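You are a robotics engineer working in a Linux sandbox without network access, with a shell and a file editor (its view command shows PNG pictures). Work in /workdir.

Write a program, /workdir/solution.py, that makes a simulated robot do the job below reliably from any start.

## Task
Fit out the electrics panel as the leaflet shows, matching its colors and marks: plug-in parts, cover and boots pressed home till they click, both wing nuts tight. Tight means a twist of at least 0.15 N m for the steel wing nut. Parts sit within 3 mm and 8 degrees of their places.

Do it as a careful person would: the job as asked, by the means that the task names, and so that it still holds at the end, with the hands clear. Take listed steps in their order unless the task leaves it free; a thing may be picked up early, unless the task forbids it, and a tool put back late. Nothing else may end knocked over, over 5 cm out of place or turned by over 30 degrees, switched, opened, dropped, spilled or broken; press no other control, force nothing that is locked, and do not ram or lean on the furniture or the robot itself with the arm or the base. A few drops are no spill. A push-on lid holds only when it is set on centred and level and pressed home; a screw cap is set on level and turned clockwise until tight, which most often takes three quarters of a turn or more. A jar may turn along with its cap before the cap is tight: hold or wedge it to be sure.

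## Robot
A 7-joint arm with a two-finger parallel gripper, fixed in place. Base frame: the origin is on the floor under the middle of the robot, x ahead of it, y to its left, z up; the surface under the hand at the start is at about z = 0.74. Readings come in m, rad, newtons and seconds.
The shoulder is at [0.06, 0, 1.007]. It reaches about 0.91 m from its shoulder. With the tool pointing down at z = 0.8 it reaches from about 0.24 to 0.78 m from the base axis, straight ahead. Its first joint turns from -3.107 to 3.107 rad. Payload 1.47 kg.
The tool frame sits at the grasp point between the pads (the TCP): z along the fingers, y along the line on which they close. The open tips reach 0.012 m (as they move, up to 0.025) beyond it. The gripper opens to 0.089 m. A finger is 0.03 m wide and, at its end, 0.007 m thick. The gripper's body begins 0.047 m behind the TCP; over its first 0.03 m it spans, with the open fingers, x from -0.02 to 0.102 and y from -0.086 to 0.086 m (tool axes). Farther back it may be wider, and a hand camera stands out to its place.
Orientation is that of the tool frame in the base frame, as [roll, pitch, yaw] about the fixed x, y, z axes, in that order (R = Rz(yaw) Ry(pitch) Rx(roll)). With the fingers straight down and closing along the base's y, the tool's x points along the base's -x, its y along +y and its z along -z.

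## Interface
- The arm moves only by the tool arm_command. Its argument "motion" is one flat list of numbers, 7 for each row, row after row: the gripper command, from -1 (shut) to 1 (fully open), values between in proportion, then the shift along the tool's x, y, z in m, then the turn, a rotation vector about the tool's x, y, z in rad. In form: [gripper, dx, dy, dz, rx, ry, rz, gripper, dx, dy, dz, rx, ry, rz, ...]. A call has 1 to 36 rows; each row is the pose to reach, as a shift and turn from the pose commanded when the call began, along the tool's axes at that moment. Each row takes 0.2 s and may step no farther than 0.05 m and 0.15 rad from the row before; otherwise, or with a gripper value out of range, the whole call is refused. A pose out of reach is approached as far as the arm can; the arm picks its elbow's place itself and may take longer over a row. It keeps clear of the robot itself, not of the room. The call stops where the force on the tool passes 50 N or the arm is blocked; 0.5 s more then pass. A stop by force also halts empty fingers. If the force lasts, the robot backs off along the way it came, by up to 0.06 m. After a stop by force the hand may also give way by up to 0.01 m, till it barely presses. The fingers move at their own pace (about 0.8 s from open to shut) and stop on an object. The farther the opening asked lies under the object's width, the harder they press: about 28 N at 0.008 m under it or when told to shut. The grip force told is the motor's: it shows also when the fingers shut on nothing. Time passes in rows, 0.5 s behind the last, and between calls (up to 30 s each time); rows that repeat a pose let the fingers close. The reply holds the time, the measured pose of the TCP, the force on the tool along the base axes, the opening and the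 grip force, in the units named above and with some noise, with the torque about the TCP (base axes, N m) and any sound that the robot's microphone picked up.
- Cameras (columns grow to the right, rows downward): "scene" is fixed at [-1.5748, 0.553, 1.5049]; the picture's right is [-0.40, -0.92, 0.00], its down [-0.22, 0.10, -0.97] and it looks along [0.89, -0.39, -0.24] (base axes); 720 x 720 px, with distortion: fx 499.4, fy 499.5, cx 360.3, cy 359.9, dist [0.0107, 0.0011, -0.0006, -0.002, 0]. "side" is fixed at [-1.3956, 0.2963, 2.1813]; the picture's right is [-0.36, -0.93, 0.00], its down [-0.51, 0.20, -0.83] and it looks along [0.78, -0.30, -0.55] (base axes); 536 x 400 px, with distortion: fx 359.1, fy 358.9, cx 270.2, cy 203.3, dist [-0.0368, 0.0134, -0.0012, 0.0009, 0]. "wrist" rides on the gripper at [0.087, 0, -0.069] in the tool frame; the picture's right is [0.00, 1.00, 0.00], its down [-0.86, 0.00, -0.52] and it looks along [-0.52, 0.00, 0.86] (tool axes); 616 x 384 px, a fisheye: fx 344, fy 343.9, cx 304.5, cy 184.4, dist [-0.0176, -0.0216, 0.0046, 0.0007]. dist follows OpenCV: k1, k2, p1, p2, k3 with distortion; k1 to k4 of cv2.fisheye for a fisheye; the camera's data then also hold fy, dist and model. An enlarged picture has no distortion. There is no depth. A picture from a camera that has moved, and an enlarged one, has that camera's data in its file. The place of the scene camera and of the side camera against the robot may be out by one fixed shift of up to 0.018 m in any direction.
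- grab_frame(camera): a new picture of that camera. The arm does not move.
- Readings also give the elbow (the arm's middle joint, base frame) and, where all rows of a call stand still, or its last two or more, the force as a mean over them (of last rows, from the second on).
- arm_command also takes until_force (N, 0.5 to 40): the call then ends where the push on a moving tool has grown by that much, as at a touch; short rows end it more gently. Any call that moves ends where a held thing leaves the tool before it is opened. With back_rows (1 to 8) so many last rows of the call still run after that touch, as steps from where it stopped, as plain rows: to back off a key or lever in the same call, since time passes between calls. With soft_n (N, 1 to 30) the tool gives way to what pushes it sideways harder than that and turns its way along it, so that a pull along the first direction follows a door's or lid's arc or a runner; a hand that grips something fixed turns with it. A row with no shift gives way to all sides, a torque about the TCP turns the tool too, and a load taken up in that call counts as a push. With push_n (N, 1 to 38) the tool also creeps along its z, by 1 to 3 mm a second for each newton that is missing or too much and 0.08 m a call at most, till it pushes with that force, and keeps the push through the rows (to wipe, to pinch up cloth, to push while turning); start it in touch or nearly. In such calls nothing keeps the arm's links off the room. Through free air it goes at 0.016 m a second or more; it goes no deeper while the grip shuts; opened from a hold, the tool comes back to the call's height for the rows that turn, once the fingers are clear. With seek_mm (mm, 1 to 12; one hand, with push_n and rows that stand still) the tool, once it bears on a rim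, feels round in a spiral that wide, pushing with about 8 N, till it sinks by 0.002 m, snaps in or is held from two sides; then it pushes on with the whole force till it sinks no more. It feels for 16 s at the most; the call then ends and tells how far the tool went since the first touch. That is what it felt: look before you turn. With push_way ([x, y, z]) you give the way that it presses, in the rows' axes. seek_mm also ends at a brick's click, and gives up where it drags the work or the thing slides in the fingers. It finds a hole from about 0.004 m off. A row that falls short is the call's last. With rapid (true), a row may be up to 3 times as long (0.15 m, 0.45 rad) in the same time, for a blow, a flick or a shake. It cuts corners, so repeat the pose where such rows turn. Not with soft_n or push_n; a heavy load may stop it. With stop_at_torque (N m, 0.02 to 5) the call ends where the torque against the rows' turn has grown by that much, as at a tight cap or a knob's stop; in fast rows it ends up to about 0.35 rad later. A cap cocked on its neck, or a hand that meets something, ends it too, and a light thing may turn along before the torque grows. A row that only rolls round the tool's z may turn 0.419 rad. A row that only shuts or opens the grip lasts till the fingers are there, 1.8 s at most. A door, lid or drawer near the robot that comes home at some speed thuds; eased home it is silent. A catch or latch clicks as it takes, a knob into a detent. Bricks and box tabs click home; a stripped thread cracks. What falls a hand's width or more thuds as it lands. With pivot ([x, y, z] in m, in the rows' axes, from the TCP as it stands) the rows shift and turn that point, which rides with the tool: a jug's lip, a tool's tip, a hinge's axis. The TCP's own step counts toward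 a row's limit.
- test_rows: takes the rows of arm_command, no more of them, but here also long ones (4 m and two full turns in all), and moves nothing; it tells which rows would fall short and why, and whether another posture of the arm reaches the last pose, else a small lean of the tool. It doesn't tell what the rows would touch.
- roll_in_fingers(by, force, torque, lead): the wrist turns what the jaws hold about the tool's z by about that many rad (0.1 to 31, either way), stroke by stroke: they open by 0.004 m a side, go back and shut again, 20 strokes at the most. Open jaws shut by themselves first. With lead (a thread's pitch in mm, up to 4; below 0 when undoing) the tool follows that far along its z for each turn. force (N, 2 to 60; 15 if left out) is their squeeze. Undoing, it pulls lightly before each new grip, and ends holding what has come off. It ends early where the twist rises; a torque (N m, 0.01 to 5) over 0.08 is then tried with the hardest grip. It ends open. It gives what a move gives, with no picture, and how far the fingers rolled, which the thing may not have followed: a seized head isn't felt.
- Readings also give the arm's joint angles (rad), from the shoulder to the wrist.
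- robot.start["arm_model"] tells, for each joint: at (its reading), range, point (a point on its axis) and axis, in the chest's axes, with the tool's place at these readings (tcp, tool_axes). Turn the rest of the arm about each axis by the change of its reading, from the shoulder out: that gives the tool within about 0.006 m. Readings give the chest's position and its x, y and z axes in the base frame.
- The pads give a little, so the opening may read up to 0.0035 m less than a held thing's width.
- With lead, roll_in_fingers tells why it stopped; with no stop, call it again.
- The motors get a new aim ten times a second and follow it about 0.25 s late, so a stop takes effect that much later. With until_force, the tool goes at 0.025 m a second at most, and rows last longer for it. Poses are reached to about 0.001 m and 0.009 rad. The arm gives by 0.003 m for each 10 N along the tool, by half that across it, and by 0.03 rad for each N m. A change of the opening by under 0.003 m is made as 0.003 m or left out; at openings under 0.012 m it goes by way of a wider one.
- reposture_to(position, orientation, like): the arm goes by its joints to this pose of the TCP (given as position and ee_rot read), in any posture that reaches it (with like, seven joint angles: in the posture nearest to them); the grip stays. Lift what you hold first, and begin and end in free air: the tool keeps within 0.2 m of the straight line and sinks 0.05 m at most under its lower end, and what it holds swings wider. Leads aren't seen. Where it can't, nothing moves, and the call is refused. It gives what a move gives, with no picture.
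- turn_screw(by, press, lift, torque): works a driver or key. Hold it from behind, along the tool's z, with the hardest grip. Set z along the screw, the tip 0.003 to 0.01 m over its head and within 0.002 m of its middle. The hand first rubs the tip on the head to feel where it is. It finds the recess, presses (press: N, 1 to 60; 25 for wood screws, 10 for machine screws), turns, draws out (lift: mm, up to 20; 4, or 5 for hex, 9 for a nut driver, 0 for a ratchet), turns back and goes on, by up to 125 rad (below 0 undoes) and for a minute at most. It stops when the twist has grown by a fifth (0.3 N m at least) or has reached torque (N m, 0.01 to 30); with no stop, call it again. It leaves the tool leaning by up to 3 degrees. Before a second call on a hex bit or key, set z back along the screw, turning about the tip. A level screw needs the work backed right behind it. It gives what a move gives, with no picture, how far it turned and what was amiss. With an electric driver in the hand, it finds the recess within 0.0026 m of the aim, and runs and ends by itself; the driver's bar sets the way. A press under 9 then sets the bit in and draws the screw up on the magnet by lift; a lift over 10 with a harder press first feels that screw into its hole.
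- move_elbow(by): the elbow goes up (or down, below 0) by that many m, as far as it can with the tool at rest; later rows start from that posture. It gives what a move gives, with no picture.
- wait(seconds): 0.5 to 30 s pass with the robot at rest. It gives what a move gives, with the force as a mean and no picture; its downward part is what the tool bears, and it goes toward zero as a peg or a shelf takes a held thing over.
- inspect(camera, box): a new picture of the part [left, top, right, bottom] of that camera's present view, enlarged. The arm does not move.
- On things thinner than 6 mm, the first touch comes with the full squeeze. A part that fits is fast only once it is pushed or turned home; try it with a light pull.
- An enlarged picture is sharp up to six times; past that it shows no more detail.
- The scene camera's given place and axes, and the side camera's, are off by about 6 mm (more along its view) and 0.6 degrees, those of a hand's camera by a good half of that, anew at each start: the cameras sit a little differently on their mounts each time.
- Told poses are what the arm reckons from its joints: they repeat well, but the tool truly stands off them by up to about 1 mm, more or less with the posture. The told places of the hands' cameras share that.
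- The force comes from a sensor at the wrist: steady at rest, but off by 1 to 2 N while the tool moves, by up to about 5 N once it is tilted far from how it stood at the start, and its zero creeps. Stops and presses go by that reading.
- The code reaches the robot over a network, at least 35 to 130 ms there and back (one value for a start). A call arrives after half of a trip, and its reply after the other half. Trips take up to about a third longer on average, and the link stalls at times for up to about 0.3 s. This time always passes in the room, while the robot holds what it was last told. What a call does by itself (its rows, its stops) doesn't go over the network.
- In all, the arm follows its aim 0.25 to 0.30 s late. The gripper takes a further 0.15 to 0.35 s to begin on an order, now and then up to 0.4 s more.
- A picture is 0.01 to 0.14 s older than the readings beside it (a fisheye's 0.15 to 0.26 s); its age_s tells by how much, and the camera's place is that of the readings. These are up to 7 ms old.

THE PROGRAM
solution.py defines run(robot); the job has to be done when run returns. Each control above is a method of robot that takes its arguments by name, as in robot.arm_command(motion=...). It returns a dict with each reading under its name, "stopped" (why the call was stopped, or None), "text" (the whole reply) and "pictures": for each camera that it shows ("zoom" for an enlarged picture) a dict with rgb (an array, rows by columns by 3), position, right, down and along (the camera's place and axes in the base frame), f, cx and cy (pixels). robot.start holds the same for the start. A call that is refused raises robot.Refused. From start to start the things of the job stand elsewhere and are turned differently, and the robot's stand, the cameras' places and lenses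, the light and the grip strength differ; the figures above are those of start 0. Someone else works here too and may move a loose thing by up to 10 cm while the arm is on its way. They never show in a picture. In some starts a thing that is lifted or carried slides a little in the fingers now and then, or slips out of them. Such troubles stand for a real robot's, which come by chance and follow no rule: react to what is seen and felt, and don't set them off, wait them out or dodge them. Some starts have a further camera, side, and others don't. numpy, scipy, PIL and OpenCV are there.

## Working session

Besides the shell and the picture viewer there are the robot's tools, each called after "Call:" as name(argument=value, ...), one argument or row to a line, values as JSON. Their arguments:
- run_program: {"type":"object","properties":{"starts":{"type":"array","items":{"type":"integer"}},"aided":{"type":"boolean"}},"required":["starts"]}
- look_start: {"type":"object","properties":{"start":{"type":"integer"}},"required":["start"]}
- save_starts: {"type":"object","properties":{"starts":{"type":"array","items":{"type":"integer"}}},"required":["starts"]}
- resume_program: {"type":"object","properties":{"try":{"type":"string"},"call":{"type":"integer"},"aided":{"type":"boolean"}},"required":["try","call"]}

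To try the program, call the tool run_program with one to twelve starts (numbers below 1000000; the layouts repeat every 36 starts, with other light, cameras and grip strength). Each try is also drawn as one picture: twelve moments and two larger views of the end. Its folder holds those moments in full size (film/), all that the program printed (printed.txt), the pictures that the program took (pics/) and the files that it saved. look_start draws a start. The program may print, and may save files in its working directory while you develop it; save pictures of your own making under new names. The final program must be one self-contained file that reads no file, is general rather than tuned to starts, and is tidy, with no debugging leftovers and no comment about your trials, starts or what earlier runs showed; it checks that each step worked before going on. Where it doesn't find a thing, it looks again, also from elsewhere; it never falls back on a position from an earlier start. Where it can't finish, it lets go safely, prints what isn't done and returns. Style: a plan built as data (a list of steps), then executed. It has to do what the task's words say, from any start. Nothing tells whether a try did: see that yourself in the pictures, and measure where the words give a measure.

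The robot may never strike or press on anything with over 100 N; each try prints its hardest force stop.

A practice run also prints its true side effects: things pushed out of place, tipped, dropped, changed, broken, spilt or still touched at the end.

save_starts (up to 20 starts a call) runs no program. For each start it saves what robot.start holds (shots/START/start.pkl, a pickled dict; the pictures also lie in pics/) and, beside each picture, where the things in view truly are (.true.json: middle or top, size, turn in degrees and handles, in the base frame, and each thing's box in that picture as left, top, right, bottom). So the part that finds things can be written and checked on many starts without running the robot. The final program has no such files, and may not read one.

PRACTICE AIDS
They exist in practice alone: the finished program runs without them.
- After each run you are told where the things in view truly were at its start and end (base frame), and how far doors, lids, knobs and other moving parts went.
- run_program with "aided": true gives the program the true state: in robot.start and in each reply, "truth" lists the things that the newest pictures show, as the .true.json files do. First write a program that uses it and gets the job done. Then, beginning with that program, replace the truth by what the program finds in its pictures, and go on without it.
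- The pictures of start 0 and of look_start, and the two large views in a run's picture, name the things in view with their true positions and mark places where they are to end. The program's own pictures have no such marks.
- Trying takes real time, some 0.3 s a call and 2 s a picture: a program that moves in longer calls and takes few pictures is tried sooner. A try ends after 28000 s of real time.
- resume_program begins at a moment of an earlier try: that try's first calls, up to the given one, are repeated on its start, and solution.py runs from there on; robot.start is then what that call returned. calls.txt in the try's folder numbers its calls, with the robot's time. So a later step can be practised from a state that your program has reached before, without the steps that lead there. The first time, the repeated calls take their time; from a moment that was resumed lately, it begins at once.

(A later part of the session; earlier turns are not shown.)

```bash
cd /workdir; cat src/30_vision.py src/35_search.py
```

```text
# ---------------------------------------------------------------- pictures

# Colours as shares of the table's, with the spread of their hue and of their lightness.
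PAINTS = {
    'slate': ((0.42, 0.48, 0.62), 0.035, 0.4), 'black': ((0.28, 0.29, 0.34), 0.035, 0.5),
    'white': ((1.15, 1.21, 1.38), 0.016, 0.3), 'metal': ((1.0, 1.06, 1.25), 0.018, 0.6),
    'clear': ((0.78, 0.81, 0.87), 0.011, 0.3), 'blue': ((0.33, 0.58, 1.17), 0.035, 0.6),
    'red': ((1.05, 0.32, 0.34), 0.035, 0.5), 'rust': ((0.87, 0.37, 0.27), 0.035, 0.4),
    'orange': ((1.14, 0.62, 0.19), 0.035, 0.5), 'yellow': ((1.2, 1.1, 0.42), 0.022, 0.4),
    'beige': ((1.11, 0.96, 0.73), 0.012, 0.35), 'wood': ((0.82, 0.65, 0.47), 0.016, 0.5),
    'green': ((0.37, 0.92, 0.56), 0.04, 0.5), 'table': ((1.0, 1.0, 1.0), 0.008, 0.4),
}


def tone(rgb):
    total = rgb.sum(-1, keepdims=True) + 0.06
    return np.concatenate([(rgb[..., ::2] + 0.02) / total, np.log(total)], -1)


def table_tint(rgb):
    """The colour of the table, taken as the commonest of the warm, light ones in a picture."""
    pixels = rgb[::4, ::4].reshape(-1, 3)
    warmth = pixels[:, 1] - pixels[:, 2] + 0.2 * pixels.sum(1)
    return np.median(pixels[warmth >= np.percentile(warmth, 70)], axis=0)


def camera_pose(picture):
    T = shift(np.asarray(picture['position']) * 1000)
    T[:3, :3] = Rotation.from_matrix(np.column_stack([picture[axis] for axis in ('right', 'down', 'along')])).as_matrix()
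    return T


class View:
    """An undistorted picture with the pose of the camera that took it."""

    def __init__(self, picture, mount=np.eye(4), cover=(), tint=None):
        self.rgb = np.asarray(picture['rgb'], np.float32)
        self.tint = tint if tint is not None else table_tint(self.rgb)
        self.told = camera_pose(picture)
        self.focal, self.centre = picture['f'], np.array([picture['cx'], picture['cy']])
        self.cover = list(cover)
        self.layers = {}
        self.lines = np.zeros((*self.rgb.shape[:2], 2), np.float32)
        self.remount(mount)

    def remount(self, mount):
        self.pose = self.told @ mount
        self.eye = self.pose[:3, 3]

    def project(self, points):
        local = (points - self.eye) @ self.pose[:3, :3]
        return local[..., :2] / np.maximum(local[..., 2:], 1.0) * self.focal + self.centre

    def rays(self, pixels):
        flat = (np.asarray(pixels, float) - self.centre) / self.focal
        return np.concatenate([flat, np.ones_like(flat[..., :1])], -1) @ self.pose[:3, :3].T

    def ground(self, pixels, height):
        rays = self.rays(pixels)
        return self.eye + rays * ((height - self.eye[2]) / np.minimum(rays[..., 2:], -1e-3))

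    def scale(self, point):
        """Pixels to the millimetre at a point."""
        return self.focal / max((point - self.eye) @ self.pose[:3, 2], 1.0)

    def holds(self, pixels, border=2):
        size = np.array(self.rgb.shape[1::-1])
        return ((pixels > border) & (pixels < size - 1 - border)).all(-1)

    def slopes(self, blur):
        """Colour gradients; the root evens them out between dark and bright things."""
        blur = 2 ** (round(2 * np.log2(np.clip(blur, 1, 12))) / 2)
        if blur not in self.layers:
            soft = cv2.GaussianBlur(16 * np.sqrt(self.rgb + 8), (0, 0), blur)
            self.layers[blur] = [cv2.Sobel(soft, cv2.CV_32F, *d) * (blur / 8) for d in ((1, 0), (0, 1))]
        return self.layers[blur]

    def likeness(self, paint):
        """How near each pixel comes to a paint, from 0 to 1."""
        if 'tone' not in self.layers:
            self.layers['tone'] = tone(cv2.GaussianBlur(self.rgb, (0, 0), 1.0) / self.tint)
        if paint not in self.layers:
            colour, hue, light = PAINTS[paint]
            glare = (tone(np.array(colour)) - tone(np.array(PAINTS['white'][0])))[:2]
            spread = np.diag([hue, hue, light]) ** 2
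            spread[:2, :2] += np.outer(glare, glare) * 0.22 ** 2
            off = (self.layers['tone'] - tone(np.array(colour))) @ np.linalg.cholesky(np.linalg.inv(spread))
            self.layers[paint] = (1 / (1 + (off ** 2).sum(-1) / 4) ** 2).astype(np.float32)
        return self.layers[paint]

    def contrast(self, pixels, normals, blur):
        """Strength of the edges that cross the normals at these pixels."""
        dx, dy = (sample(layer, pixels) for layer in self.slopes(blur))
        nx, ny = normals[..., :1], normals[..., 1:]
        across = np.linalg.norm(dx * nx + dy * ny, axis=-1)
        return np.maximum(across - 1.5 * np.linalg.norm(dy * nx - dx * ny, axis=-1), 0)

    def discount(self, shape, T, others=()):
        """Notes where a known thing's edges run, so that they don't speak for another."""
        points, pixels, normals, _ = self.edges(shape, T, others)
        for point, pixel, (x, y) in zip(points, pixels, normals):
            scale = self.scale(point)
            ends = np.rint(pixel + np.outer((1, -1), (y, -x)) * scale * shape.step / 2).astype(int).tolist()
            cv2.line(self.lines, *ends, (x * x - y * y, 2 * x * y), int(min(2 * scale, 4 + scale)) + 1)

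    def novelty(self, pixels, normals):
        x, y = normals.T
        alike = (sample(self.lines, pixels) * np.column_stack([x * x - y * y, 2 * x * y])).sum(-1)
        return 1 - 0.75 * np.clip(alike, 0, 1) ** 4

    def edges(self, shape, T, others=()):
        points, along, outer = shape.outline(T, self.eye, [*self.cover, *others])
        pixels = self.project(points)
        tangent = unit(self.project(points + 0.1 * along) - pixels)
        keep = self.holds(pixels, 4)
        return points[keep], pixels[keep], (tangent[:, ::-1] * (1, -1))[keep], outer[keep]


def sample(image, pixels):
    flat = np.asarray(pixels, np.float32).reshape(-1, 2)
    count = len(flat)
    flat = np.resize(flat, (count // 1024 + 1, 1024, 2))
    values = cv2.remap(image, flat, None, cv2.INTER_LINEAR, borderMode=cv2.BORDER_REPLICATE)
    return values.reshape(-1, *image.shape[2:])[:count].reshape(pixels.shape[:-1] + image.shape[2:])


def match_edges(view, shape, T, reach, others=()):
    """Pairs the model's edges with the picture's: points, lever rows (mm to mm), offsets and weights."""
    points, pixels, normals, outer = view.edges(shape, T, others)
    if not len(points):
        return np.zeros((0, 3)), np.zeros((0, 3)), np.zeros(0), np.zeros(0)
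    scale = view.scale(points.mean(0))
    width = max(reach * scale, 2.0)
    steps = np.linspace(-width, width, 21)
    line = pixels[:, None] + normals[:, None] * steps[:, None]
    strength = view.contrast(line, normals[:, None], width / 6)
    peak = (strength[:, 1:-1] >= strength[:, :-2]) & (strength[:, 1:-1] > strength[:, 2:])
    merit = peak * np.sqrt(strength[:, 1:-1]) * np.exp(-1.2 * (steps[1:-1] / width) ** 2)
    rows, best = np.arange(len(points)), merit.argmax(1) + 1
    before, at, after = (strength[rows, best + k] for k in (-1, 0, 1))
    offset = steps[best] + 0.5 * (after - before) / np.maximum(2 * at - before - after, 1e-6) * width / 10
    weight = (merit.max(1) > 0) * at ** 2 / (at ** 2 + 25) * np.where(outer, 1.0, 0.6)
    local = (points - view.eye) @ view.pose[:3, :3]
    rows = np.column_stack([normals, -(normals * local[:, :2]).sum(1) / local[:, 2]])
    rows = rows * view.focal / local[:, 2:] / scale @ view.pose[:3, :3].T
    return points, rows, np.clip(offset, -width, width) / scale, weight


def robust_step(rows, offsets, weights, reach, prior, drift):
    """Least squares that drops outliers; the prior pulls the unknowns toward -drift."""
    step = np.zeros(rows.shape[1])
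    for limit in (1.2, 0.8, 0.6, 0.5):
        trust = weights * np.maximum(1 - ((offsets - rows @ step) / (limit * reach)) ** 2, 0) ** 2
        trust /= (0.3 + 0.5 * reach) ** 2
        step = np.linalg.solve(rows.T @ (rows * trust[:, None]) + prior,
                               rows.T @ (trust * offsets) - prior @ drift)
    return step


def fit(shape, T, views, slack, reaches=(3, 2, 1, 0.6, 0.4), others=(), axes=np.eye(3)):
    """Moves a pose until its edges lie on those in the views.

    The slack tells how far it may shift (mm) along and turn (degrees) about the given axes.
    """
    prior = np.diag(1 / (np.array(slack) * [1, 1, 1, DEG, DEG, DEG]) ** 2)
    drift = np.zeros(6)
    for reach in reaches:
        middle = carry(T, shape.middle)
        points, rows, offsets, weights = joined([match_edges(v, shape, T, reach, others) for v in views])
        rows = np.hstack([rows @ axes, np.cross(points - middle, rows) @ axes])
        step = robust_step(rows, offsets, weights, reach, prior, drift)
        drift += step
        T = shift(middle + axes @ step[:3]) @ spin(axes @ step[3:]) @ shift(-middle) @ T
    return T


def fit_mount(sightings, mount, T, reaches):
    """Finds how the camera sits on its mount together with the pose of the panel."""
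    prior = np.diag(1 / np.array([50, 50, 50, 0.002, 0.002, 1, 8, 8, 8, 0.02, 0.02, 0.02]) ** 2)
    for reach in reaches:
        blocks = []
        for view, shape, held in sightings:
            view.remount(mount)
            points, rows, offsets, weights = match_edges(view, shape, T if held is None else held, reach)
            axes = view.pose[:3, :3]
            panel = np.hstack([rows, np.cross(points - T[:3, 3], rows)]) * (held is None)
            camera = -np.hstack([rows @ axes, np.cross(points - view.eye, rows) @ axes])
            blocks.append((np.hstack([panel, camera]), offsets, weights))
        drift = np.r_[0, 0, 0, np.cross(Z, T[:3, 2])[:2], 0, mount[:3, 3], rotvec(mount)]
        step = robust_step(*joined(blocks), reach, prior, drift)
        T = shift(T[:3, 3] + step[:3]) @ spin(step[3:6]) @ shift(-T[:3, 3]) @ T
        mount = mount @ shift(step[6:9]) @ spin(step[9:])
    for view, _, _ in sightings:
        view.remount(mount)
    return mount, T


def agreement(kind, T, view, blur, others=(), offsets=np.zeros((1, 2)), most=400):
    """How well a view shows a thing's edges and its paints at each pixel offset, and how much of it is in view."""
    points, pixels, normals, outer = (a[::1 + len(a) // most] for a in view.edges(kind.shape, T, others))
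    spots, weights, paints = kind.shape.faces(T, view.eye, [*view.cover, *others])
    spots = view.project(spots)
    weights = weights * view.holds(spots)
    if len(points) < 5 or not weights.any():
        return np.zeros((2, len(offsets))), 0.0
    pixels = pixels + offsets[:, None]
    strength = view.contrast(pixels, normals, blur * view.scale(points.mean(0))) ** 2
    support = strength / (strength + kind.edge ** 2) * view.novelty(pixels, normals)
    edges = np.average(support, axis=1, weights=np.where(outer, 1.0, 0.4))
    colours = sum(sample(view.likeness(paint), spots[paints == paint] + offsets[:, None]) @ weights[paints == paint]
                  for paint in set(paints))
    return np.array([edges, colours / weights.sum()]), weights.sum()


def rating(kind, T, views, others=(), play=0.8):
    """How well the views agree with a thing at this pose, from 0 to 1; each view may be off by some play."""
    total, weight = np.zeros(2), 1e-6
    for view in views:
        steps = np.linspace(-play, play, 5) * view.scale(T[:3, 3])
        shares, seen = agreement(kind, T, view, 0.3, others, np.array(list(itertools.product(steps, steps))), 200)
        total, weight = total + seen * shares[:, shares[0].argmax()], weight + seen
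    return total[0] / weight * np.sqrt(total[1] / weight)


def sweep(kind, view, point, reach, others=(), rests=None):
    """Rough poses in which a thing may lie near a point, the likeliest first."""
    grain = kind.shape.radius / 11
    steps = np.arange(-(reach // grain), reach // grain + 1) * grain
    moves = np.array([(x, y, 0) for x in steps for y in steps])
    middle = point + kind.rests[0][2, 3] * Z
    offsets = view.project(middle + moves) - view.project(middle)
    found = []
    for rest in rests or kind.rests:
        turns = kind.turns if abs(rest[2, 2]) > 0.99 else 1
        for yaw in np.arange(0, 360 / turns, 12 if turns < 12 else 360):
            T = shift(point) @ spin(yaw * DEG * Z) @ rest
            edges, colours = agreement(kind, T, view, 0.7 * grain, others, offsets, most=70)[0]
            merit = edges * np.sqrt(colours)
            found.append((merit.max(), shift(moves[merit.argmax()]) @ T))
    return [T for _, T in sorted(found, key=lambda item: -item[0])]


def settle(kind, T, views, others=(), loose=1.0):
    """Fits a rough pose of a lying thing to the views."""
    grain = kind.shape.radius / 11
    reaches = np.geomspace(2 * grain, max(0.5, 1.2 / max(view.scale(T[:3, 3]) for view in views)), 5)
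    tilt = loose if len(kind.rests) > 1 else 0.1
    return fit(kind.shape, T, views, (10, 10, 0.3 * loose, tilt, tilt, 15), reaches, others)


def blobs(kind, view, height, count, others=()):
    """Places where a view has most of a kind's chief paint outside other things, with how much."""
    size = 0.7 * np.sqrt(np.ptp(carry(kind.rests[0], kind.shape.hull)[:, :2], axis=0).prod())
    size *= view.scale(view.ground(np.array(view.rgb.shape[1::-1]) / 2, height))
    paint = view.likeness(kind.paint).copy()
    for shape, T in others:
        corners = np.clip(view.project(carry(T, shape.hull)), -9000, 9000)
        cv2.fillConvexPoly(paint, cv2.convexHull(corners.astype(np.int32)), 0)
    shrink = min(1.0, 12 / size)
    paint, bare = (cv2.resize(image, None, fx=shrink, fy=shrink, interpolation=cv2.INTER_AREA)
                   for image in (paint, view.likeness('table')))
    size *= shrink
    merit = cv2.GaussianBlur(paint, (0, 0), 0.35 * size) - 0.7 * cv2.GaussianBlur(paint, (0, 0), size)
    rows, columns = np.nonzero((merit == ndimage.maximum_filter(merit, int(1.5 * size))) & (merit > 0.04))
    best = np.argsort(-merit[rows, columns])[:count]
    rows, columns = rows[best], columns[best]
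    points = view.ground((np.column_stack([columns, rows]) + 0.5) / shrink - 0.5, height)
    return list(zip(merit[rows, columns], points, cv2.GaussianBlur(bare, (0, 0), 1.3 * size)[rows, columns]))


def find_leaflet(panel, views):
    """The leaflet's pose: where its foot parts white paper from bare table, behind the panel."""
    grid = np.array(list(itertools.product(range(260, 380, 6), range(-180, 181, 8))))
    along = np.linspace(-205, 205, 11)
    paper = [(-93, y, 6) for y in along] + [(-96 + h / 2, y, h) for y in (-205, 205) for h in range(15, 90, 15)]
    table = [(-102, y, 0) for y in along] + [(x, y, 0) for y in (-220, 220) for x in range(-96, -66, 6)]
    best = (0.0, None)
    for yaw in np.arange(-15, 16, 2) * DEG:
        total = seen = 0
        for view, (paint, spots) in itertools.product(views, (('metal', paper), ('table', table))):
            pixels = view.project(carry(panel, carry(spin(yaw * Z), spots) + np.c_[grid, 0 * grid[:, 0]][:, None]))
            inside = view.holds(pixels)
            total, seen = total + (sample(view.likeness(paint), pixels) * inside).sum(1), seen + inside.sum(1)
        merit = total / (seen + 5)
        if merit.max() > best[0]:
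            best = merit.max(), panel @ shift(*grid[merit.argmax()], 0) @ spin(yaw * Z)
    return best[1]
```

```bash
cd /workdir; cat src/40_arm.py src/50_bench.py
```

```text
# ---------------------------------------------------------------- the arm

LENS = shift(87, 0, -69) @ spin(-0.5428 * Y) @ spin(90 * DEG * Z)
TABLE = 740.0


def hand_pose(point, face, lean=0.0):
    """The tool at a point with its camera on the side `face` and its fingers pointing that way by `lean`."""
    return frame(level(face), -Z, point) @ spin(lean * Y)


class Chain:
    """The arm's kinematics."""

    def __init__(self, start):
        model = start['arm_model']
        axes, origin = np.array(start['chest axes']).T, np.array(start['chest position']) * 1000
        self.zero, self.limits = np.array(model['at']), np.array(model['range'])
        self.points = np.array(model['point']) * 1000 @ axes.T + origin
        self.axes = unit(model['axis']) @ axes.T
        self.tool = shift(axes @ np.array(model['tcp']) * 1000 + origin)
        self.tool[:3, :3] = Rotation.from_matrix(axes @ np.array(model['tool_axes']).T).as_matrix()

    def forward(self, q):
        T, points, axes = np.eye(4), [], []
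        for point, axis, angle in zip(self.points, self.axes, q - self.zero):
            points.append(carry(T, point))
            axes.append(T[:3, :3] @ axis)
            joint = spin(axis * angle)
            joint[:3, 3] = point - joint[:3, :3] @ point
            T = T @ joint
        return T @ self.tool, np.array(points), np.array(axes)

    def solve(self, goal, near=None):
        """Joint angles with the elbow up (or near given ones) and every joint well inside its range, or None."""
        wrist = carry(goal, (0, 0, -250)) - self.points[0]
        if np.linalg.norm(wrist) > 790:
            return None
        q = np.array([heading(wrist), 0.2, 0, 1.4, 0, 1.2, 0]) if near is None else near
        low, high = self.limits[:, 0] + 0.12, self.limits[:, 1] - 0.12
        low[6], high[6] = -np.inf, np.inf
        pull = np.diag([0, 0, 2e-4, 0, 1e-5, 0, 0]) * (near is None)
        for _ in range(40):
            T, points, axes = self.forward(q)
            error = np.r_[(goal[:3, 3] - T[:3, 3]) / 300, cv2.Rodrigues(goal[:3, :3] @ T[:3, :3].T)[0].ravel()]
            J = np.hstack([np.cross(axes, T[:3, 3] - points) / 300, axes]).T
            step = np.linalg.solve(J.T @ J + pull + 1e-3 * np.eye(7), J.T @ error - pull @ q)
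            before, q = q, np.clip(q + step / max(1.0, np.abs(step).max() / 0.5), low, high)
            if np.abs(q - before).max() < 0.01:
                break
        q[6] = (q[6] + np.pi) % (2 * np.pi) - np.pi
        return q if np.linalg.norm(error) < 0.012 and abs(q[6]) < self.limits[6, 1] - 0.2 else None

    def swing(self, first, last, depth=2):
        """Postures that lead from one to another without the tool sagging or swinging wide."""
        A, B, M = (self.forward(q)[0] for q in (first, last, (first + last) / 2))
        off = M[:3, 3] - (A[:3, 3] + B[:3, 3]) / 2
        if depth and (not -25 < off[2] < 50 or np.linalg.norm(off) > 120):
            middle = self.solve(shift(-off[2] * Z) @ M, (first + last) / 2)
            if middle is not None:
                return self.swing(first, middle, depth - 1) + self.swing(middle, last, depth - 1)
        return [last]


class Trouble(Exception):
    """A step didn't go as planned."""


class Arm:
    """Moves the tool to poses and takes pictures."""

    def __init__(self, robot):
        self.robot, self.chain = robot, Chain(robot.start)
        self.mount, self.sounds = np.eye(4), []
        self.lens = robot.start['pictures']['wrist']
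        self.read(robot.start)
        self.aim, self.opening, self.seat = self.pose, self.gap, inverse(self.pose) @ camera_pose(self.lens)

    def read(self, reply):
        self.reply, self.still = reply, False
        self.pose = shift(np.array(reply['position']) * 1000)
        self.pose[:3, :3] = Rotation.from_euler('xyz', reply['ee_rot']).as_matrix()
        self.gap, self.force = reply['finger_gap'] * 1000, np.array(reply['ft_force'])
        self.torque, self.joints = np.array(reply['torque']), np.array(reply['joint angles'])
        self.sounds += [line for line in reply['text'].splitlines() if line.startswith('heard')]

    def clicked(self):
        return any(word in sound for sound in self.sounds for word in ('snap', 'click'))

    def send(self, poses, **options):
        """Goes through poses; tells whether it came to the end of them."""
        grip = float(np.clip(self.opening / 44.4 - 1, -1, 1))
        for chunk in (poses[first:first + 36] for first in range(0, len(poses), 36)):
            rows = [inverse(self.aim) @ T for T in chunk]
            motion = [float(value) for T in rows for value in (grip, *T[:3, 3] / 1000, *rotvec(T))]
            self.read(self.robot.arm_command(motion=motion, **options))
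            self.aim = self.pose if self.reply['stopped'] else chunk[-1]
            if self.reply['stopped']:
                return False
        return True

    def line(self, goal, step=20.0, turn=0.1, rest=0, **options):
        return self.send(between(self.aim, goal, step, turn) + [goal] * rest, **options)

    def touch(self, goal, force, step=2.5):
        """Goes straight toward a pose until something resists; tells how far short of it the tool is."""
        way, lag = unit(goal[:3, 3] - self.aim[:3, 3]), self.aim[:3, 3] - self.pose[:3, 3]
        start, goal = (shift(lag - (lag @ way) * way) @ T for T in (self.aim, goal))
        arrived = self.send(between(start, goal, step, 0.1), until_force=force)
        short = (goal[:3, 3] - self.pose[:3, 3]) @ way
        self.aim = goal if arrived else shift(-short * way) @ goal
        return short

    def push(self, floor, limit):
        """Bears straight down till there is a click, the force is at its limit or the tool is at the floor."""
        self.rest()
        start, zero = self.aim, self.force
        while not self.clicked() and self.pose[2, 3] > floor and (self.force - zero)[2] < limit - 2:
            force = self.force - zero
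            ease = np.clip(force[:2] / 7, -1, 1) * (force[2] > 4)
            if not self.line(shift(*ease, -np.clip((limit - force[2]) / 3.5, 1.2, 2.4)) @ self.aim, rest=1):
                break
        self.rest()
        self.line(shift((self.pose[2, 3] - start[2, 3]) * Z) @ start)
        return self.clicked()

    def twist(self, angle, descent, step, torque):
        """Rolls the tool along a thread; tells whether it came to the end before the torque grew too much."""
        start, shares = self.aim, np.linspace(0, 1, 2 + int(abs(angle) / step))[1:]
        return self.send([start @ shift(k * descent * Z) @ spin(k * angle * Z) for k in shares], stop_at_torque=torque)

    def grip(self, opening):
        if opening != self.opening:
            self.opening = opening
            self.send([self.aim] * 2)

    def route(self, goal, obstacles, load):
        """The lowest free way to a pose: where to rise to, and the postures from there."""
        hand = joined([hand_boxes(round(self.gap)), *load])
        for height in TABLE + np.array([0, 60, 90, 130, 180, 240, 320, 400]):
            start, end = (shift(max(height - T[2, 3], 0) * Z) @ T for T in (self.aim, goal))
            first, last = self.chain.solve(start, self.joints), self.chain.solve(end)
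            if first is None or last is None:
                continue
            stops = self.chain.swing(first, last)
            way = [q for a, b in zip([first] + stops, stops) for q in np.linspace(a, b, 2 + int(abs(b - a).max() / 0.07))]
            if all(clearance(moved(hand, self.chain.forward(q)[0]), obstacles, horizon=13)[0] > 12 for q in way):
                return start, stops
        raise Trouble('there is no free way')

    def travel(self, goal, obstacles, load=()):
        distance, angle = apart(self.aim, goal)
        if distance > 8 or angle > 0.15:
            start, stops = self.route(goal, obstacles, load)
            if start[2, 3] > self.aim[2, 3] + 1:
                self.line(start, step=30)
            for posture in stops:
                self.reposture(posture, goal)
        if not np.allclose(self.aim, goal, atol=1e-3):
            self.line(goal, step=30)
            self.confirm(goal)

    def reposture(self, posture, goal, depth=2):
        """Goes to a posture by the joints, in two legs where the arm won't do it in one."""
        T = self.chain.forward(posture)[0]
        T = goal if apart(T, goal)[0] < 5 else T
        try:
            self.read(self.robot.reposture_to(position=(T[:3, 3] / 1000).tolist(), like=posture.tolist(),
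                                              orientation=Rotation.from_matrix(T[:3, :3]).as_euler('xyz').tolist()))
        except self.robot.Refused as refusal:
            if not depth:
                raise Trouble(f'the arm refused a move ({refusal})')
            for leg in ((self.joints + posture) / 2, posture):
                self.reposture(leg, goal, depth - 1)
        self.aim = T
        self.confirm(T)

    def confirm(self, goal):
        distance, angle = apart(self.pose, goal)
        if distance > 6 or angle > 0.06:
            self.aim = self.pose
            raise Trouble(f'the arm fell short ({self.reply["stopped"]})')

    def rest(self):
        if not self.still:
            self.read(self.robot.wait(seconds=0.5))
            self.still = True

    def camera(self):
        return self.pose @ self.seat @ self.mount

    def pixel(self, points):
        """Where points lie in the wrist camera's fisheye picture."""
        local = carry(inverse(self.camera()), points)
        angle = np.arctan2(np.linalg.norm(local[..., :2], axis=-1), local[..., 2])
        bent = angle * np.polyval([*self.lens['dist'][::-1], 1], angle ** 2)
        return unit(local[..., :2]) * bent[..., None] * self.lens['f'] + (self.lens['cx'], self.lens['cy'])

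    def picture(self, points, margin=0.0):
        """An enlarged picture that holds these points."""
        self.rest()
        points = np.atleast_2d(points)
        pixels = self.pixel(points)
        margin *= self.lens['f'] / np.linalg.norm(points.mean(0) - self.camera()[:3, 3])
        size = np.array(self.lens['rgb'].shape[1::-1])
        low = np.clip(pixels.min(0) - margin, 0, size - 20)
        high = np.clip(pixels.max(0) + margin, low + 20, size)
        return self.robot.inspect(camera='wrist', box=[float(v) for v in (*low, *high)])['pictures']['zoom']


def between(A, B, step, turn):
    """Poses from A to B, without A."""
    distance, angle = apart(A, B)
    count = max(1, int(np.ceil(max(distance / step, angle / turn))))
    way, twist = B[:3, 3] - A[:3, 3], rotvec(inverse(A) @ B)
    return [shift(way * k / count) @ A @ spin(twist * k / count) for k in range(1, count + 1)]


# ---------------------------------------------------------------- what is where

SURE = 0.42


class Thing:
    def __init__(self, name, pose=None):
        self.name, self.kind, self.pose = name, KINDS[name], pose
        self.shape, self.fixed, self.handled = self.kind.shape, False, False
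        self.last, self.haunts = None, []

    def lose(self):
        if self.pose is not None:
            self.last, self.haunts, self.pose = self.pose, [self.middle()], None

    def middle(self):
        return carry(self.pose, self.shape.middle)


class Bench:
    """The things on the table, and the looking that keeps track of them."""

    def __init__(self, arm):
        self.arm, self.tint = arm, None
        self.panel = Thing('panel')
        self.panel.fixed = True
        self.things = [self.panel]

    def known(self, *without):
        return [thing for thing in self.things if thing.pose is not None and thing not in without]

    def named(self, name):
        return next(thing for thing in self.things if thing.name == name)

    def others(self, *without):
        return [(thing.shape, thing.pose) for thing in self.known(*without)]

    def table(self):
        return TABLE if self.panel.pose is None else self.panel.pose[2, 3]

    def obstacles(self, *without):
        top = (np.array([[0, 0, self.table() - 100]]), np.eye(3)[None], np.array([[2000, 2000, 100]]))
        return joined([top, self.clutter(*without)]) if self.known(*without) else top

    def clutter(self, *without):
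        return joined([moved(thing.shape.cases, thing.pose, 0.0 if thing.fixed else 1.5) for thing in self.known(*without)])

    def view(self, points, margin):
        arm = self.arm
        picture = arm.picture(points, margin)
        return View(picture, arm.mount, [(hand_shape(round(arm.gap)), arm.pose)], self.tint)

    def face(self, point, distance, side, tilt):
        """Brings the camera to look at a point from one side, or from as near to that as the arm can."""
        obstacles = self.obstacles()
        tries = [(turn, tip) for turn in (0, 25, -25, 50, -50, 90, -90, 150) for tip in (0, -15, 15, -30, 30, -45, -60, -80)]
        for turn, tip in sorted(tries, key=lambda t: abs(t[0]) * (0.3 + np.sin(tilt)) + abs(t[1]) * 1.5):
            towards, slant = side + turn * DEG, tilt + tip * DEG
            T = hand_pose((0, 0, 0), towards, 20 * DEG - slant)
            T[:3, 3] = point + distance * (level(towards) * np.sin(slant) + Z * np.cos(slant)) - carry(T, LENS[:3, 3])
            if abs(slant) > 56 * DEG or clearance(moved(hand_boxes(89), T), obstacles, horizon=16)[0] < 15:
                continue
            if self.arm.chain.solve(T) is not None:
                try:
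                    return self.arm.travel(T, obstacles)
                except Trouble:
                    continue
        raise Trouble('the camera cannot get there')

    def find_panel(self):
        kind = self.panel.kind
        for angle in (20, 60, -25, 105, -70):
            point = 520 * level(angle * DEG) + TABLE * Z
            self.face(point, 560, angle * DEG, 0)
            view = self.view(point, 300)
            rough = [T for _, spot, _ in blobs(KINDS['ignition unit'], view, TABLE + DECK, 3)
                     for T in sweep(kind, view, spot - DECK * Z, 110)[:2]]
            rated = [(rating(kind, T, [view]), T) for T in (settle(kind, T, [view]) for T in rough)]
            if rated and max(merit for merit, _ in rated) > 0.45:
                T = max(rated, key=lambda item: item[0])[1]
                self.panel.pose = frame(level(heading(T[:3, 0])), Z, T[:3, 3])
                return
        raise Trouble('the panel is nowhere to be seen')

    def calibrate(self):
        """Measures the panel's place and the camera's seat from four sides."""
        arm, sightings = self.arm, []
        centre, ahead = carry(self.panel.pose, (0, 0, 15)), heading(self.panel.pose[:3, 0])
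        for side, tilt in ((115, 38), (0, 0), (0, 35), (-115, 38)):
            self.face(centre, 380, ahead + side * DEG, tilt * DEG)
            sightings.append((self.view(centre, 140), PANEL, None))
        self.face(carry(self.panel.pose, (60, -330, 0)), 300, ahead, 0)
        for gap in (24, 70):
            arm.grip(gap)
            fingers = self.view(carry(arm.pose, (0, 0, 5)), gap / 2 + 18)
            fingers.cover = []
            sightings.append((fingers, hand_shape(round(arm.gap, 1)), arm.pose))
        arm.mount, self.panel.pose = fit_mount(sightings, arm.mount, self.panel.pose, (5, 4, 3, 2, 1.5, 1, 0.7, 0.5))
        views = [view for view, shape, _ in sightings if shape is PANEL]
        if rating(self.panel.kind, self.panel.pose, views) < 0.45:
            raise Trouble('the panel could not be measured')

    def floor(self, thing, point):
        """The height of what a thing would lie on at a point."""
        if thing.name in ('pad', 'bar') and not thing.handled:
            return self.table() + 15
        if thing.shape.radius > 60 and not thing.handled:
            return self.table()
        bearers = [other for other in self.known(thing) if other.fixed or other.name in ('rest', 'rack', 'cradle')]
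        centres, axes, halves = joined([moved(other.shape.cases, other.pose) for other in bearers])
        local = np.einsum('kij,ki->kj', axes, np.c_[point[:2] - centres[:, :2], np.zeros(len(centres))])
        tops = centres[:, 2] + (np.abs(axes[:, 2]) * halves).sum(1)
        return tops[(np.abs(local) < halves).all(1)].max(initial=self.table())

    def landing(self, thing, eye, point):
        """Where the line of sight to a point first meets a thing lying on what is there."""
        rise = point[2] - self.floor(thing, np.zeros(3))
        for height in np.arange(105, 0, -3) if thing.handled else ():
            spot = point + (eye - point) * height / (eye - point)[2]
            if self.floor(thing, spot) + rise > spot[2]:
                return spot
        return point

    def grounded(self, thing):
        """A thing's pose, set exactly on what it lies on if its measured one is near to that."""
        standing = thing.kind.firm and thing.pose[2, 2] > 0.98
        foot = thing.pose[2, 3] if standing else carry(thing.pose, thing.shape.hull)[:, 2].min()
        sunk = self.floor(thing, thing.middle()) - foot
        return shift(sunk * Z) @ thing.pose if -0.8 < sunk < 2.5 else thing.pose

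    def guess(self, thing, view, views, point, reach):
        """The likeliest pose in which a thing may lie near a point, with its rating."""
        others = self.others(thing)
        point = np.r_[point[:2], self.floor(thing, point)]
        views = [v for v in views if v.holds(v.project(point), -thing.shape.radius * v.scale(point) / 2)]
        rough = sweep(thing.kind, view, point, reach, others)[:3]
        poses = [settle(thing.kind, T, views, others, 5.0 if len(views) > 1 else 0.5) for T in rough]
        return max(((rating(thing.kind, T, views, others), T) for T in poses), key=lambda guess: guess[0])

    def candidates(self, thing, views, count):
        """Rated poses of a thing at those places, on the panel and off it, where the views show most of its paint."""
        kind, places = thing.kind, {True: [], False: []}
        top = self.floor(thing, np.zeros(3)) + carry(kind.rests[0], kind.shape.hull)[:, 2].max() * 0.8
        masks = [(other.shape, other.pose) for other in self.known(thing, self.panel) if other.name != 'rest'
                 and (not thing.handled or other.kind.paint == kind.paint or other.shape.radius < 20)]
        masks += [] if thing.handled else [(SOCKET_ROW, self.panel.pose)]
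        spots = [(merit * (1 - np.abs(view.project(point) / view.rgb.shape[0] - 0.5).max() ** 4 * 8), point, bare, view)
                 for view in views for merit, point, bare in blobs(kind, view, top, 20, masks)]
        for _, point, bare, view in sorted(spots, key=lambda spot: -spot[0]):
            x, y, _ = carry(inverse(self.panel.pose), point)
            inside = bool(abs(x) < 108 and abs(y - 3) < 162)
            near = any(np.linalg.norm(point - other) < 0.8 * kind.shape.radius for other, _ in places[inside])
            if (inside or bare > 0.2) and not near:
                places[inside].append((point, view))
        return [self.guess(thing, view, views, self.landing(thing, view.eye, point), 0.6 * kind.shape.radius)
                for point, view in places[True][:count] + places[False][:count]]

    def take_stock(self, things, views):
        """Finds things in the views, one sort after the other."""
        for name in dict.fromkeys(thing.name for thing in things):
            wanted = [thing for thing in things if thing.name == name]
            found = self.candidates(wanted[0], views, 2 if wanted[0].shape.radius > 30 else 4 + len(wanted))
            for merit, T in sorted(found, key=lambda guess: -guess[0]):
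                if wanted and merit > 0.25 and not self.clashes(wanted[0], T):
                    wanted.pop().pose = T

    def clashes(self, thing, T):
        """Whether a thing at this pose would lie deep inside another."""
        core, depth = moved(thing.shape.cases, T), max(4.5, thing.shape.radius / 4)
        return any(clearance(core, moved(other.shape.cases, other.pose))[0] < -depth for other in self.known(thing))

    def overlook(self):
        """Pictures of the whole table from above."""
        views = []
        for k, y in enumerate((-440, -220, 0, 220, 440)):
            for x in (-120, 130)[::1 if k % 2 else -1]:
                point = carry(self.panel.pose, (x, y, 0))
                self.face(point, 520, heading(point), 0)
                views.append(self.view(point, 165))
                views[-1].discount(PANEL, self.panel.pose)
        return views

    def survey(self, things):
        views = self.overlook()
        self.tint = np.median([view.tint for view in views], axis=0)
        for view in views:
            view.tint = self.tint
        self.things += [Thing('leaflet', find_leaflet(self.panel.pose, views)), *things]
        self.take_stock(things, views)

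    def examine(self, thing):
        """Looks at a thing closely from two sides, measures its pose and rates it."""
        kind, middle, others = thing.kind, thing.middle(), self.others(thing)
        lying = abs(thing.pose[2, 2]) < 0.7
        side, views = heading(thing.pose[:3, 2] if lying else middle), []
        turn = 100 * DEG * np.sign(np.sin(heading(middle) - side) + 1e-9)
        for towards in (side, side + turn):
            self.face(middle, 190 + 1.5 * kind.shape.radius, towards, 32 * DEG)
            views.append(self.view(middle, kind.shape.radius + 10))
        pose = fit(kind.shape, thing.pose, views, (6, 6, 6, 10, 10, 10), (6, 4, 3, 2, 1), others)
        starts = [(T, (3, 3, 3, 8, 8, 8), 0.0) for T in kind.lookalikes(pose)]
        if len(kind.rests) == 1:
            flat = frame(level(heading(pose[:3, 0])), Z, pose[:3, 3])
            starts += [(T, (3, 3, 3, 0.1, 0.1, 8), 0.05) for T in kind.lookalikes(flat)]
        poses = [(fit(kind.shape, T, views, slack, (3, 2, 1.4, 1, 0.6, 0.4), others), bonus) for T, slack, bonus in starts]
        merit, thing.pose = max(((rating(kind, T, views, others) + bonus, T) for T, bonus in poses), key=lambda item: item[0])
        thing.pose = self.grounded(thing)
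        return merit

    def search(self, thing, point):
        """Looks for a thing round a point."""
        views = []
        for turn in (-70, 70):
            self.face(point, 450, heading(point) + turn * DEG, 14 * DEG)
            views.append(self.view(point, 135 + thing.shape.radius))
            views[-1].discount(PANEL, self.panel.pose)
        nearby = self.guess(thing, views[0], views, point, thing.shape.radius)
        return self.try_out(thing, [nearby] + self.candidates(thing, views, 4))

    def try_out(self, thing, candidates):
        """Looks closely at the likeliest candidates until one is the thing."""
        likely = [guess for guess in candidates if guess[0] > 0.25 and not self.clashes(thing, guess[1])]
        for _, thing.pose in sorted(likely, key=lambda guess: -guess[0])[:3]:
            if self.examine(thing) > SURE:
                return True
        thing.pose = None
        return False

    def locate(self, thing):
        """Makes sure of where a thing lies: where it was, near there, or anywhere on the table."""
        thing.lose()
        thing.pose = thing.last
        if thing.pose is not None and self.examine(thing) > SURE:
            return
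        thing.pose = None
        if any(self.search(thing, np.r_[point[:2], self.floor(thing, point)]) for point in thing.haunts):
            return
        if not self.try_out(thing, self.candidates(thing, self.overlook(), 8)):
            raise Trouble(f'the {thing.name} is nowhere to be seen')
```

```bash
cd /workdir; cat src/55_planner.py src/60_hands.py
```

```text
# ---------------------------------------------------------------- choosing grips

PLAY, RELEASE, HOVER = 4.5, 3.5, 35.0


@functools.lru_cache(maxsize=64)
def jaw_boxes(width, play):
    """The room that the hand takes while it shuts on a part or lets go of it."""
    return joined([hand_boxes(width), hand_boxes(width + 2 * play)])


def way_up(T):
    """The way up that keeps within the plane of the pads."""
    return unit(Z - T[2, 1] * T[:3, 1])


class Spot:
    """A pose of a part, and how well the hand gets at it there with each grip."""

    def __init__(self, chain, kind, pose, obstacles, play, anchor):
        self.chain, self.pose, self.obstacles, self.play, self.anchor = chain, pose, obstacles, play, anchor
        self.grips, costs, axes = kind.grips
        upward = pose[2, :3] @ axes
        lean, roll = np.arccos(np.clip(-upward[:, 2], -1, 1)) / DEG, np.arcsin(np.clip(abs(upward[:, 1]), 0, 1)) / DEG
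        sight = np.arcsin(upward @ unit((87, 0, -90))) / DEG
        self.effort = costs / 2 + (lean / 55) ** 2 + (roll / 18) ** 2 + (np.maximum(30 - sight, 0) / 22) ** 2
        self.effort[(lean > 76) | (roll > 28) | (sight < 8)] = np.inf
        self.tightness = functools.lru_cache(maxsize=None)(self._tightness)
        self.reaches = functools.lru_cache(maxsize=None)(self._reaches)

    def _tightness(self, index):
        grip = self.grips[index]
        T = self.pose @ grip.base
        room = clearance(moved(jaw_boxes(grip.width, self.play), T), self.obstacles, grip.shifts[0] @ T[:3, :3].T)
        return np.where(room > 0.4, 1 / (np.abs(room) + 0.5) - 0.22, np.inf)

    def _reaches(self, index, offset):
        T = self.pose @ self.grips[index].base @ shift(self.grips[index].shifts[0][offset])
        posture = self.chain.solve(T)
        return posture is not None and self.chain.solve(shift(1.5 * HOVER * way_up(T)) @ T, posture) is not None


Move = collections.namedtuple('Move', 'cost hold width spot')
NO_MOVE = Move(np.inf, None, None, None)


def link(start, ends, bound=np.inf):
    """The best hold that serves both where a part lies and at one of the spots where it is wanted."""
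    best = NO_MOVE._replace(cost=bound)
    efforts = np.array([start.effort + end.effort for end in ends])
    for which, index in zip(*np.unravel_index(np.argsort(efforts, axis=None), efforts.shape)):
        if efforts[which, index] >= best.cost:
            break
        grip, end = start.grips[index], ends[which]
        shifts, poorness = grip.shifts
        if not len(shifts) or np.isinf(end.tightness(index)).all():
            continue
        costs = efforts[which, index] + poorness + start.tightness(index) + end.tightness(index)
        offset = costs.argmin()
        if costs[offset] < best.cost and start.reaches(index, offset) and end.reaches(index, offset):
            best = Move(costs[offset], grip.base @ shift(shifts[offset]), grip.width, end)
    return best if best.spot else NO_MOVE


class Planner:
    """Finds the next move of a part toward its place, by way of halts where one grip won't do."""

    def __init__(self, bench):
        self.bench = bench

    def spots(self, thing, poses, play=PLAY, anchor=None):
        obstacles = self.bench.obstacles(thing)
        return [Spot(self.bench.arm.chain, thing.kind, T, obstacles, play, anchor) for T in poses]

    def seats(self, thing, pose, anchor):
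        """The spots at which a part is let go in its seat; some parts need their firm grip there."""
        kind = thing.kind
        spots = self.spots(thing, kind.twins(pose)[:8], RELEASE, anchor)
        for spot in spots if kind.firm else ():
            spot.effort[[grip.width != kind.firm or grip.turn != 0 for grip in spot.grips]] = np.inf
        return spots

    def vacant(self, thing, T, *without):
        """Whether nothing is in the way of a part at this pose."""
        boxes = moved(thing.shape.cases, T)
        return all(clearance(boxes, moved(other.shape.cases, other.pose), horizon=9)[0] > (-0.6 if other.fixed else 8)
                   for other in self.bench.known(thing, *without))

    def laid(self, thing, places, anchor=None, rests=None):
        """Spots at which a part lies steadily at these places."""
        kind = thing.kind
        poses = [place @ T for place in places for rest in rests or kind.rests[:kind.steady] for T in kind.twins(rest)[:2]]
        return self.spots(thing, [T for T in poses if self.vacant(thing, T)], anchor=anchor)

    def tops(self, names, turns=12):
        """Places on top of fitted parts."""
        return [other.pose @ shift(other.shape.hull[:, 2].max() * Z) @ spin(2 * np.pi * k / turns * Z)
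                for other in self.bench.known() if other.fixed and other.name in names for k in range(turns)]

    def corners(self):
        """Places where a fuse lies across a corner, so that the fingers can reach below it."""
        blocks = [(self.bench.panel.pose @ shift(-62, -59.5, DECK), 27.7, 117)]
        blocks += [(place, 49, 77) for place in self.tops(['ignition unit'], 1)]
        return [T @ shift(x, y, 0) @ spin(heading(np.sign([-y, x])) * Z) @ shift(0, 9.4, 0)
                for T, length, width in blocks for x, y in rectangle(0, 0, length, width)]

    def clearings(self, thing, count=3):
        """Places on the table with the most room round them."""
        bench = self.bench
        points = [carry(bench.panel.pose, (x, y, 0)) for x in range(-140, 141, 20) for y in range(-420, 421, 20)]
        points = np.array([point for point in points if 330 < np.hypot(*point[:2]) < 660])
        probe = (np.array([[0, 0, 50.0]]), np.eye(3)[None], np.array([[1, 1, 48.0]]))
        room, places = clearance(probe, bench.clutter(thing), points, horizon=200.0), []
        for _ in range(count):
            point = points[room.argmax()]
            places += [shift(point) @ spin(k * 30 * DEG * Z) for k in range(12)]
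            room[np.linalg.norm(points - point, axis=1) < 120] = 0
        return places

    def perches(self, thing):
        """Raised spots at which a small part can be taken with a leaning hand."""
        if thing.name.endswith('fuse'):
            places = self.corners()
        else:
            places = self.tops(['relay', 'ignition unit'] if thing.name == 'wing nut' else ['ignition unit'])
        return self.laid(thing, places if thing.shape.radius < 35 else [], self.bench.panel)

    def floors(self, thing):
        return self.laid(thing, self.clearings(thing))

    def stands(self, thing):
        """Spots at which a part stands upright, ready for its firm grip."""
        if thing.name == 'wing nut':
            return self.laid(thing, self.tops(['relay', 'ignition unit']), self.bench.panel, UPRIGHT)[::2]
        rack = self.bench.named('rack')
        poses = [T for k in range(6) for T in thing.kind.twins(rack.pose @ shift(0, 30 * (k - 2.5), RACK_TOP))]
        return self.spots(thing, [T for T in poses if self.vacant(thing, T, rack)], anchor=rack)

    def toward(self, thing, start, goals):
        """The move to one of the goals, or to a halt from which the next move gets there."""
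        best = link(start, goals)
        cost = best.cost
        for halts in (self.perches, self.floors) if cost > 4.5 else ():
            rough = [((start.effort + halt.effort).min() + min((halt.effort + goal.effort).min() for goal in goals), halt)
                     for halt in halts(thing)]
            for least, halt in sorted(rough, key=lambda item: item[0]):
                if least + 2 >= cost:
                    break
                first = link(start, [halt], cost - 2)
                total = 2 + first.cost + (link(halt, goals, cost - 2 - first.cost).cost if first.spot else 0)
                if total < cost:
                    best, cost = first, total
            if best.spot:
                break
        return best

    def next_move(self, thing, goals):
        start, = self.spots(thing, [thing.pose])
        move = link(start, goals) if thing.kind.firm else self.toward(thing, start, goals)
        if thing.kind.firm and not move.spot:
            onward = [(link(stand, goals).cost, stand) for stand in self.stands(thing)]
            for cost, stand in onward:
                stand.effort += cost - min(cost for cost, _ in onward) if cost < np.inf else cost
            move = self.toward(thing, start, [stand for _, stand in onward]) if onward else move
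        if not move.spot:
            move = link(start, self.floors(thing))
        if not move.spot:
            raise Trouble(f'there is no way to grip the {thing.name}')
        return move


# ---------------------------------------------------------------- handling

MOST_PUSH = 45.0
PROBES = [(0, 0), (1.3, 0), (-1.3, 0), (0, 1.3), (0, -1.3), (2.4, 0.8), (-2.4, -0.8), (2.4, -0.8), (-2.4, 0.8)]


def raised(T, height):
    return shift(height * Z) @ T


class Hands:
    """Takes parts, puts them down and presses them home."""

    def __init__(self, bench, planner):
        self.bench, self.planner, self.arm = bench, planner, bench.arm
        self.load = self.seating = self.width = self.posture = None
        self.merits = np.zeros(2)

    def take(self, thing, move):
        """Grips a part and lifts it."""
        arm, bench = self.arm, self.bench
        goal = thing.pose @ move.hold
        up = way_up(goal)
        arm.grip(move.width + 2 * PLAY)
        arm.travel(shift(HOVER * up) @ goal, bench.obstacles())
        view, others = bench.view(thing.middle(), thing.shape.radius + 6), bench.others(thing)
        pose = fit(thing.shape, thing.pose, [view], (2, 2, 0.05, 0.2, 0.2, 2), (3, 2, 1, 0.6, 0.4), others)
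        if rating(thing.kind, pose, [view], others) < 0.28:
            thing.lose()
            raise Trouble(f'the {thing.name} is not where it was')
        thing.pose, goal = pose, pose @ move.hold
        arm.line(shift((HOVER - 8) * up) @ goal)
        if arm.touch(goal, 6, step=5) > 2.5:
            raise Trouble(f'something is in the way of the fingers at the {thing.name}')
        arm.grip(move.width - 10)
        self.load, self.width, self.posture = thing, move.width, arm.aim
        self.seating = self.centred(inverse(arm.pose) @ pose, move.hold)
        thing.lose()
        thing.handled = True
        arm.line(shift(HOVER * up) @ arm.aim, step=12)
        self.feel()

    @staticmethod
    def centred(seating, hold):
        """A part's pose in the hand once the jaws have squared it up."""
        off = seating @ hold
        return shift(off[:3, 3] * (1, 0, 1)) @ spin(rotvec(off)[1] * Y) @ inverse(hold)

    def holding(self):
        return max(self.width - 4, 1.2) < self.arm.gap < self.width + 2

    def feel(self):
        if not self.holding():
            raise Trouble(f'the {self.load.name} is not in the fingers')

    def sight(self, view, others):
        """Measures the held part anew: it sits as it was gripped, unless the view clearly shows that it has slid."""
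        arm, kind = self.arm, KINDS.get(f'squeezed {self.load.name}', self.load.kind)
        pose, jaws = arm.pose @ self.seating, arm.pose[:3, 1]
        middle = carry(pose, kind.shape.middle)
        for shape, T in others:
            if np.linalg.norm(carry(T, shape.middle) - middle) < shape.radius + 120:
                view.discount(shape, T, [(kind.shape, pose), *[other for other in others if other[1] is not T]])
        across = unit(np.cross(jaws, middle - view.eye))
        axes = frame(across, np.cross(across, jaws))[:3, :3]
        poses = [fit(kind.shape, pose, [view], (0.5, 0.3, 0.03, 0.4, 0.15, 0.4), (1.5, 1, 0.6, 0.4, 0.3), others, axes)]
        for slide, turn in itertools.product((-6, -3, 0, 3, 6), (-12, 0, 12)):
            start = shift(middle + slide * across) @ spin(turn * DEG * jaws) @ shift(-middle) @ pose
            poses.append(fit(kind.shape, start, [view], (3, 0.3, 2, 0.4, 8, 0.4), (2.5, 1.6, 1, 0.6, 0.4, 0.3), others, axes))
        merits = np.array([rating(kind, T, [view], others, 0.2) for T in poses])
        merits[0] *= 1.4
        if merits.max() < 0.15:
            raise Trouble(f'the {self.load.name} cannot be made out in the fingers')
        self.seating, self.merits = inverse(arm.pose) @ poses[merits.argmax()], merits

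    def carry_to(self, target):
        self.arm.travel(target @ inverse(self.seating), self.bench.obstacles(), [moved(self.load.shape.cases, self.seating)])
        self.feel()

    def bring(self, target, height, anchor):
        """Carries the part to above a pose, measures it and what it is to go on, and gives the pose as seen from there."""
        arm, bench, thing = self.arm, self.bench, self.load
        self.carry_to(raised(target, height))
        site = carry(target, thing.shape.middle)
        views = [bench.view([site + height * Z, site], thing.shape.radius + 4)]
        if self.width != thing.kind.firm:
            self.sight(views[0], bench.others())
        if anchor is None:
            return target
        views.append(bench.view(site, 70))
        others = bench.others(anchor) + [(thing.shape, arm.pose @ self.seating)]
        seen = fit(anchor.shape, anchor.pose, views, (1, 1, 0.08, 0.05, 0.05, 0.15), (2, 1.4, 1, 0.6, 0.4, 0.3), others)
        if rating(anchor.kind, seen, views, others) < 0.25 and not anchor.fixed:
            anchor.lose()
            raise Trouble(f'the {anchor.name} is not where it was')
        return seen @ inverse(anchor.pose) @ target

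    def lower(self, target, start, end, force):
        """Lowers the part from one height above a pose toward another; tells at which height it met resistance."""
        self.arm.line(raised(target, start) @ inverse(self.seating))
        height = end + self.arm.touch(raised(target, end) @ inverse(self.seating), force, 1.0 + force / 6)
        self.feel()
        return height

    def enter(self, seat, anchor, depth, inside, end, force):
        """Leads the part into a seat that begins `depth` above home, feeling round till it is below `inside`."""
        seen, self.arm.sounds = self.bring(seat, depth + 9, anchor), []
        camera = spin(heading(self.arm.camera()[:3, 3] - seen[:3, 3]) * Z)
        for x, y in PROBES:
            height = self.lower(shift(carry(camera, (x, y, 0))) @ seen, depth + 3, end, force)
            if height < inside:
                return seen
            self.arm.line(raised(self.arm.aim, depth + 7 - height))
        raise Trouble(f'the {self.load.name} does not go in')

    def release(self, play):
        arm, thing = self.arm, self.load
        thing.pose, self.load = arm.pose @ self.seating, None
        arm.grip(self.width + 2 * play)
        arm.line(shift(HOVER * way_up(arm.aim)) @ arm.aim, step=12)

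    def lay(self, spot):
        """Puts the part down at a halt."""
        thing = self.load
        if spot.anchor is not None and spot.anchor.name == 'rack':
            self.enter(spot.pose, spot.anchor, 6.6, 3.5, -1.5, 3)
        elif self.lower(self.bring(spot.pose, 14, spot.anchor), 4, -2, 3) > 3:
            raise Trouble(f'something is in the way of the {thing.name}')
        self.release(PLAY)
        thing.pose = spot.pose

    def press(self, thing, seat):
        """Presses on the top of a part with shut fingers; tells whether it clicked or lies at home."""
        arm, bench = self.arm, self.bench
        top, obstacles = carry(seat, thing.shape.hull[:, 2].max() * Z), bench.obstacles(thing)
        goals = [hand_pose(top + fingertip(2) * Z, heading(seat[:3, 0]) + k * np.pi / 2, lean * DEG)
                 for lean in (0, 10, -10) for k in range(4)]
        goal = next((T for T in goals if clearance(moved(hand_boxes(2), T), obstacles)[0] > 2
                     and arm.chain.solve(raised(T, HOVER)) is not None), None)
        if goal is None:
            raise Trouble(f'there is no way to press the {thing.name}')
        arm.grip(0)
        arm.travel(raised(goal, 24), bench.obstacles())
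        arm.line(raised(goal, 16))
        if not -2 < arm.touch(raised(goal, -3), 4) - 3 < 10:
            raise Trouble(f'the {thing.name} does not stand in its seat')
        clicked = arm.push(goal[2, 3] - 2.5, MOST_PUSH)
        arm.line(raised(goal, HOVER))
        return clicked

    def recover(self):
        """Gets the hand empty and clear of things."""
        arm, thing = self.arm, self.load
        arm.aim = arm.pose
        if thing is not None and thing.fixed:
            return self.release(RELEASE)
        if thing is not None:
            thing.haunts.insert(0, arm.pose[:3, 3])
        if arm.pose[2, 3] < self.bench.table() + 170:
            arm.line(shift(HOVER * way_up(arm.aim)) @ arm.aim, step=12)
        if thing is not None and arm.gap > 1.2:
            self.set_aside()
        self.load = None

    def set_aside(self):
        """Puts down whatever is in the fingers, where there is room."""
        arm, thing = self.arm, self.load
        for place in self.planner.clearings(thing):
            pose = spin(heading(place[:3, 0]) * Z) @ self.posture @ self.seating
            hull = carry(pose, thing.shape.hull)
            target = shift(place[:3, 3] - np.r_[hull[:, :2].mean(0), hull[:, 2].min()]) @ pose
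            hand = raised(target, 25) @ inverse(self.seating)
            if arm.chain.solve(hand) is not None and clearance(moved(hand_boxes(89), hand), self.bench.obstacles())[0] > 3:
                try:
                    arm.travel(hand, self.bench.obstacles(), [moved(thing.shape.cases, self.seating, 5.0)])
                except Trouble:
                    continue
                break
        if arm.gap > 1.2:
            arm.touch(raised(arm.aim, self.bench.table() - arm.aim[2, 3]), 4, step=3)
        self.width = arm.gap
        self.release(PLAY)
        thing.lose()
```

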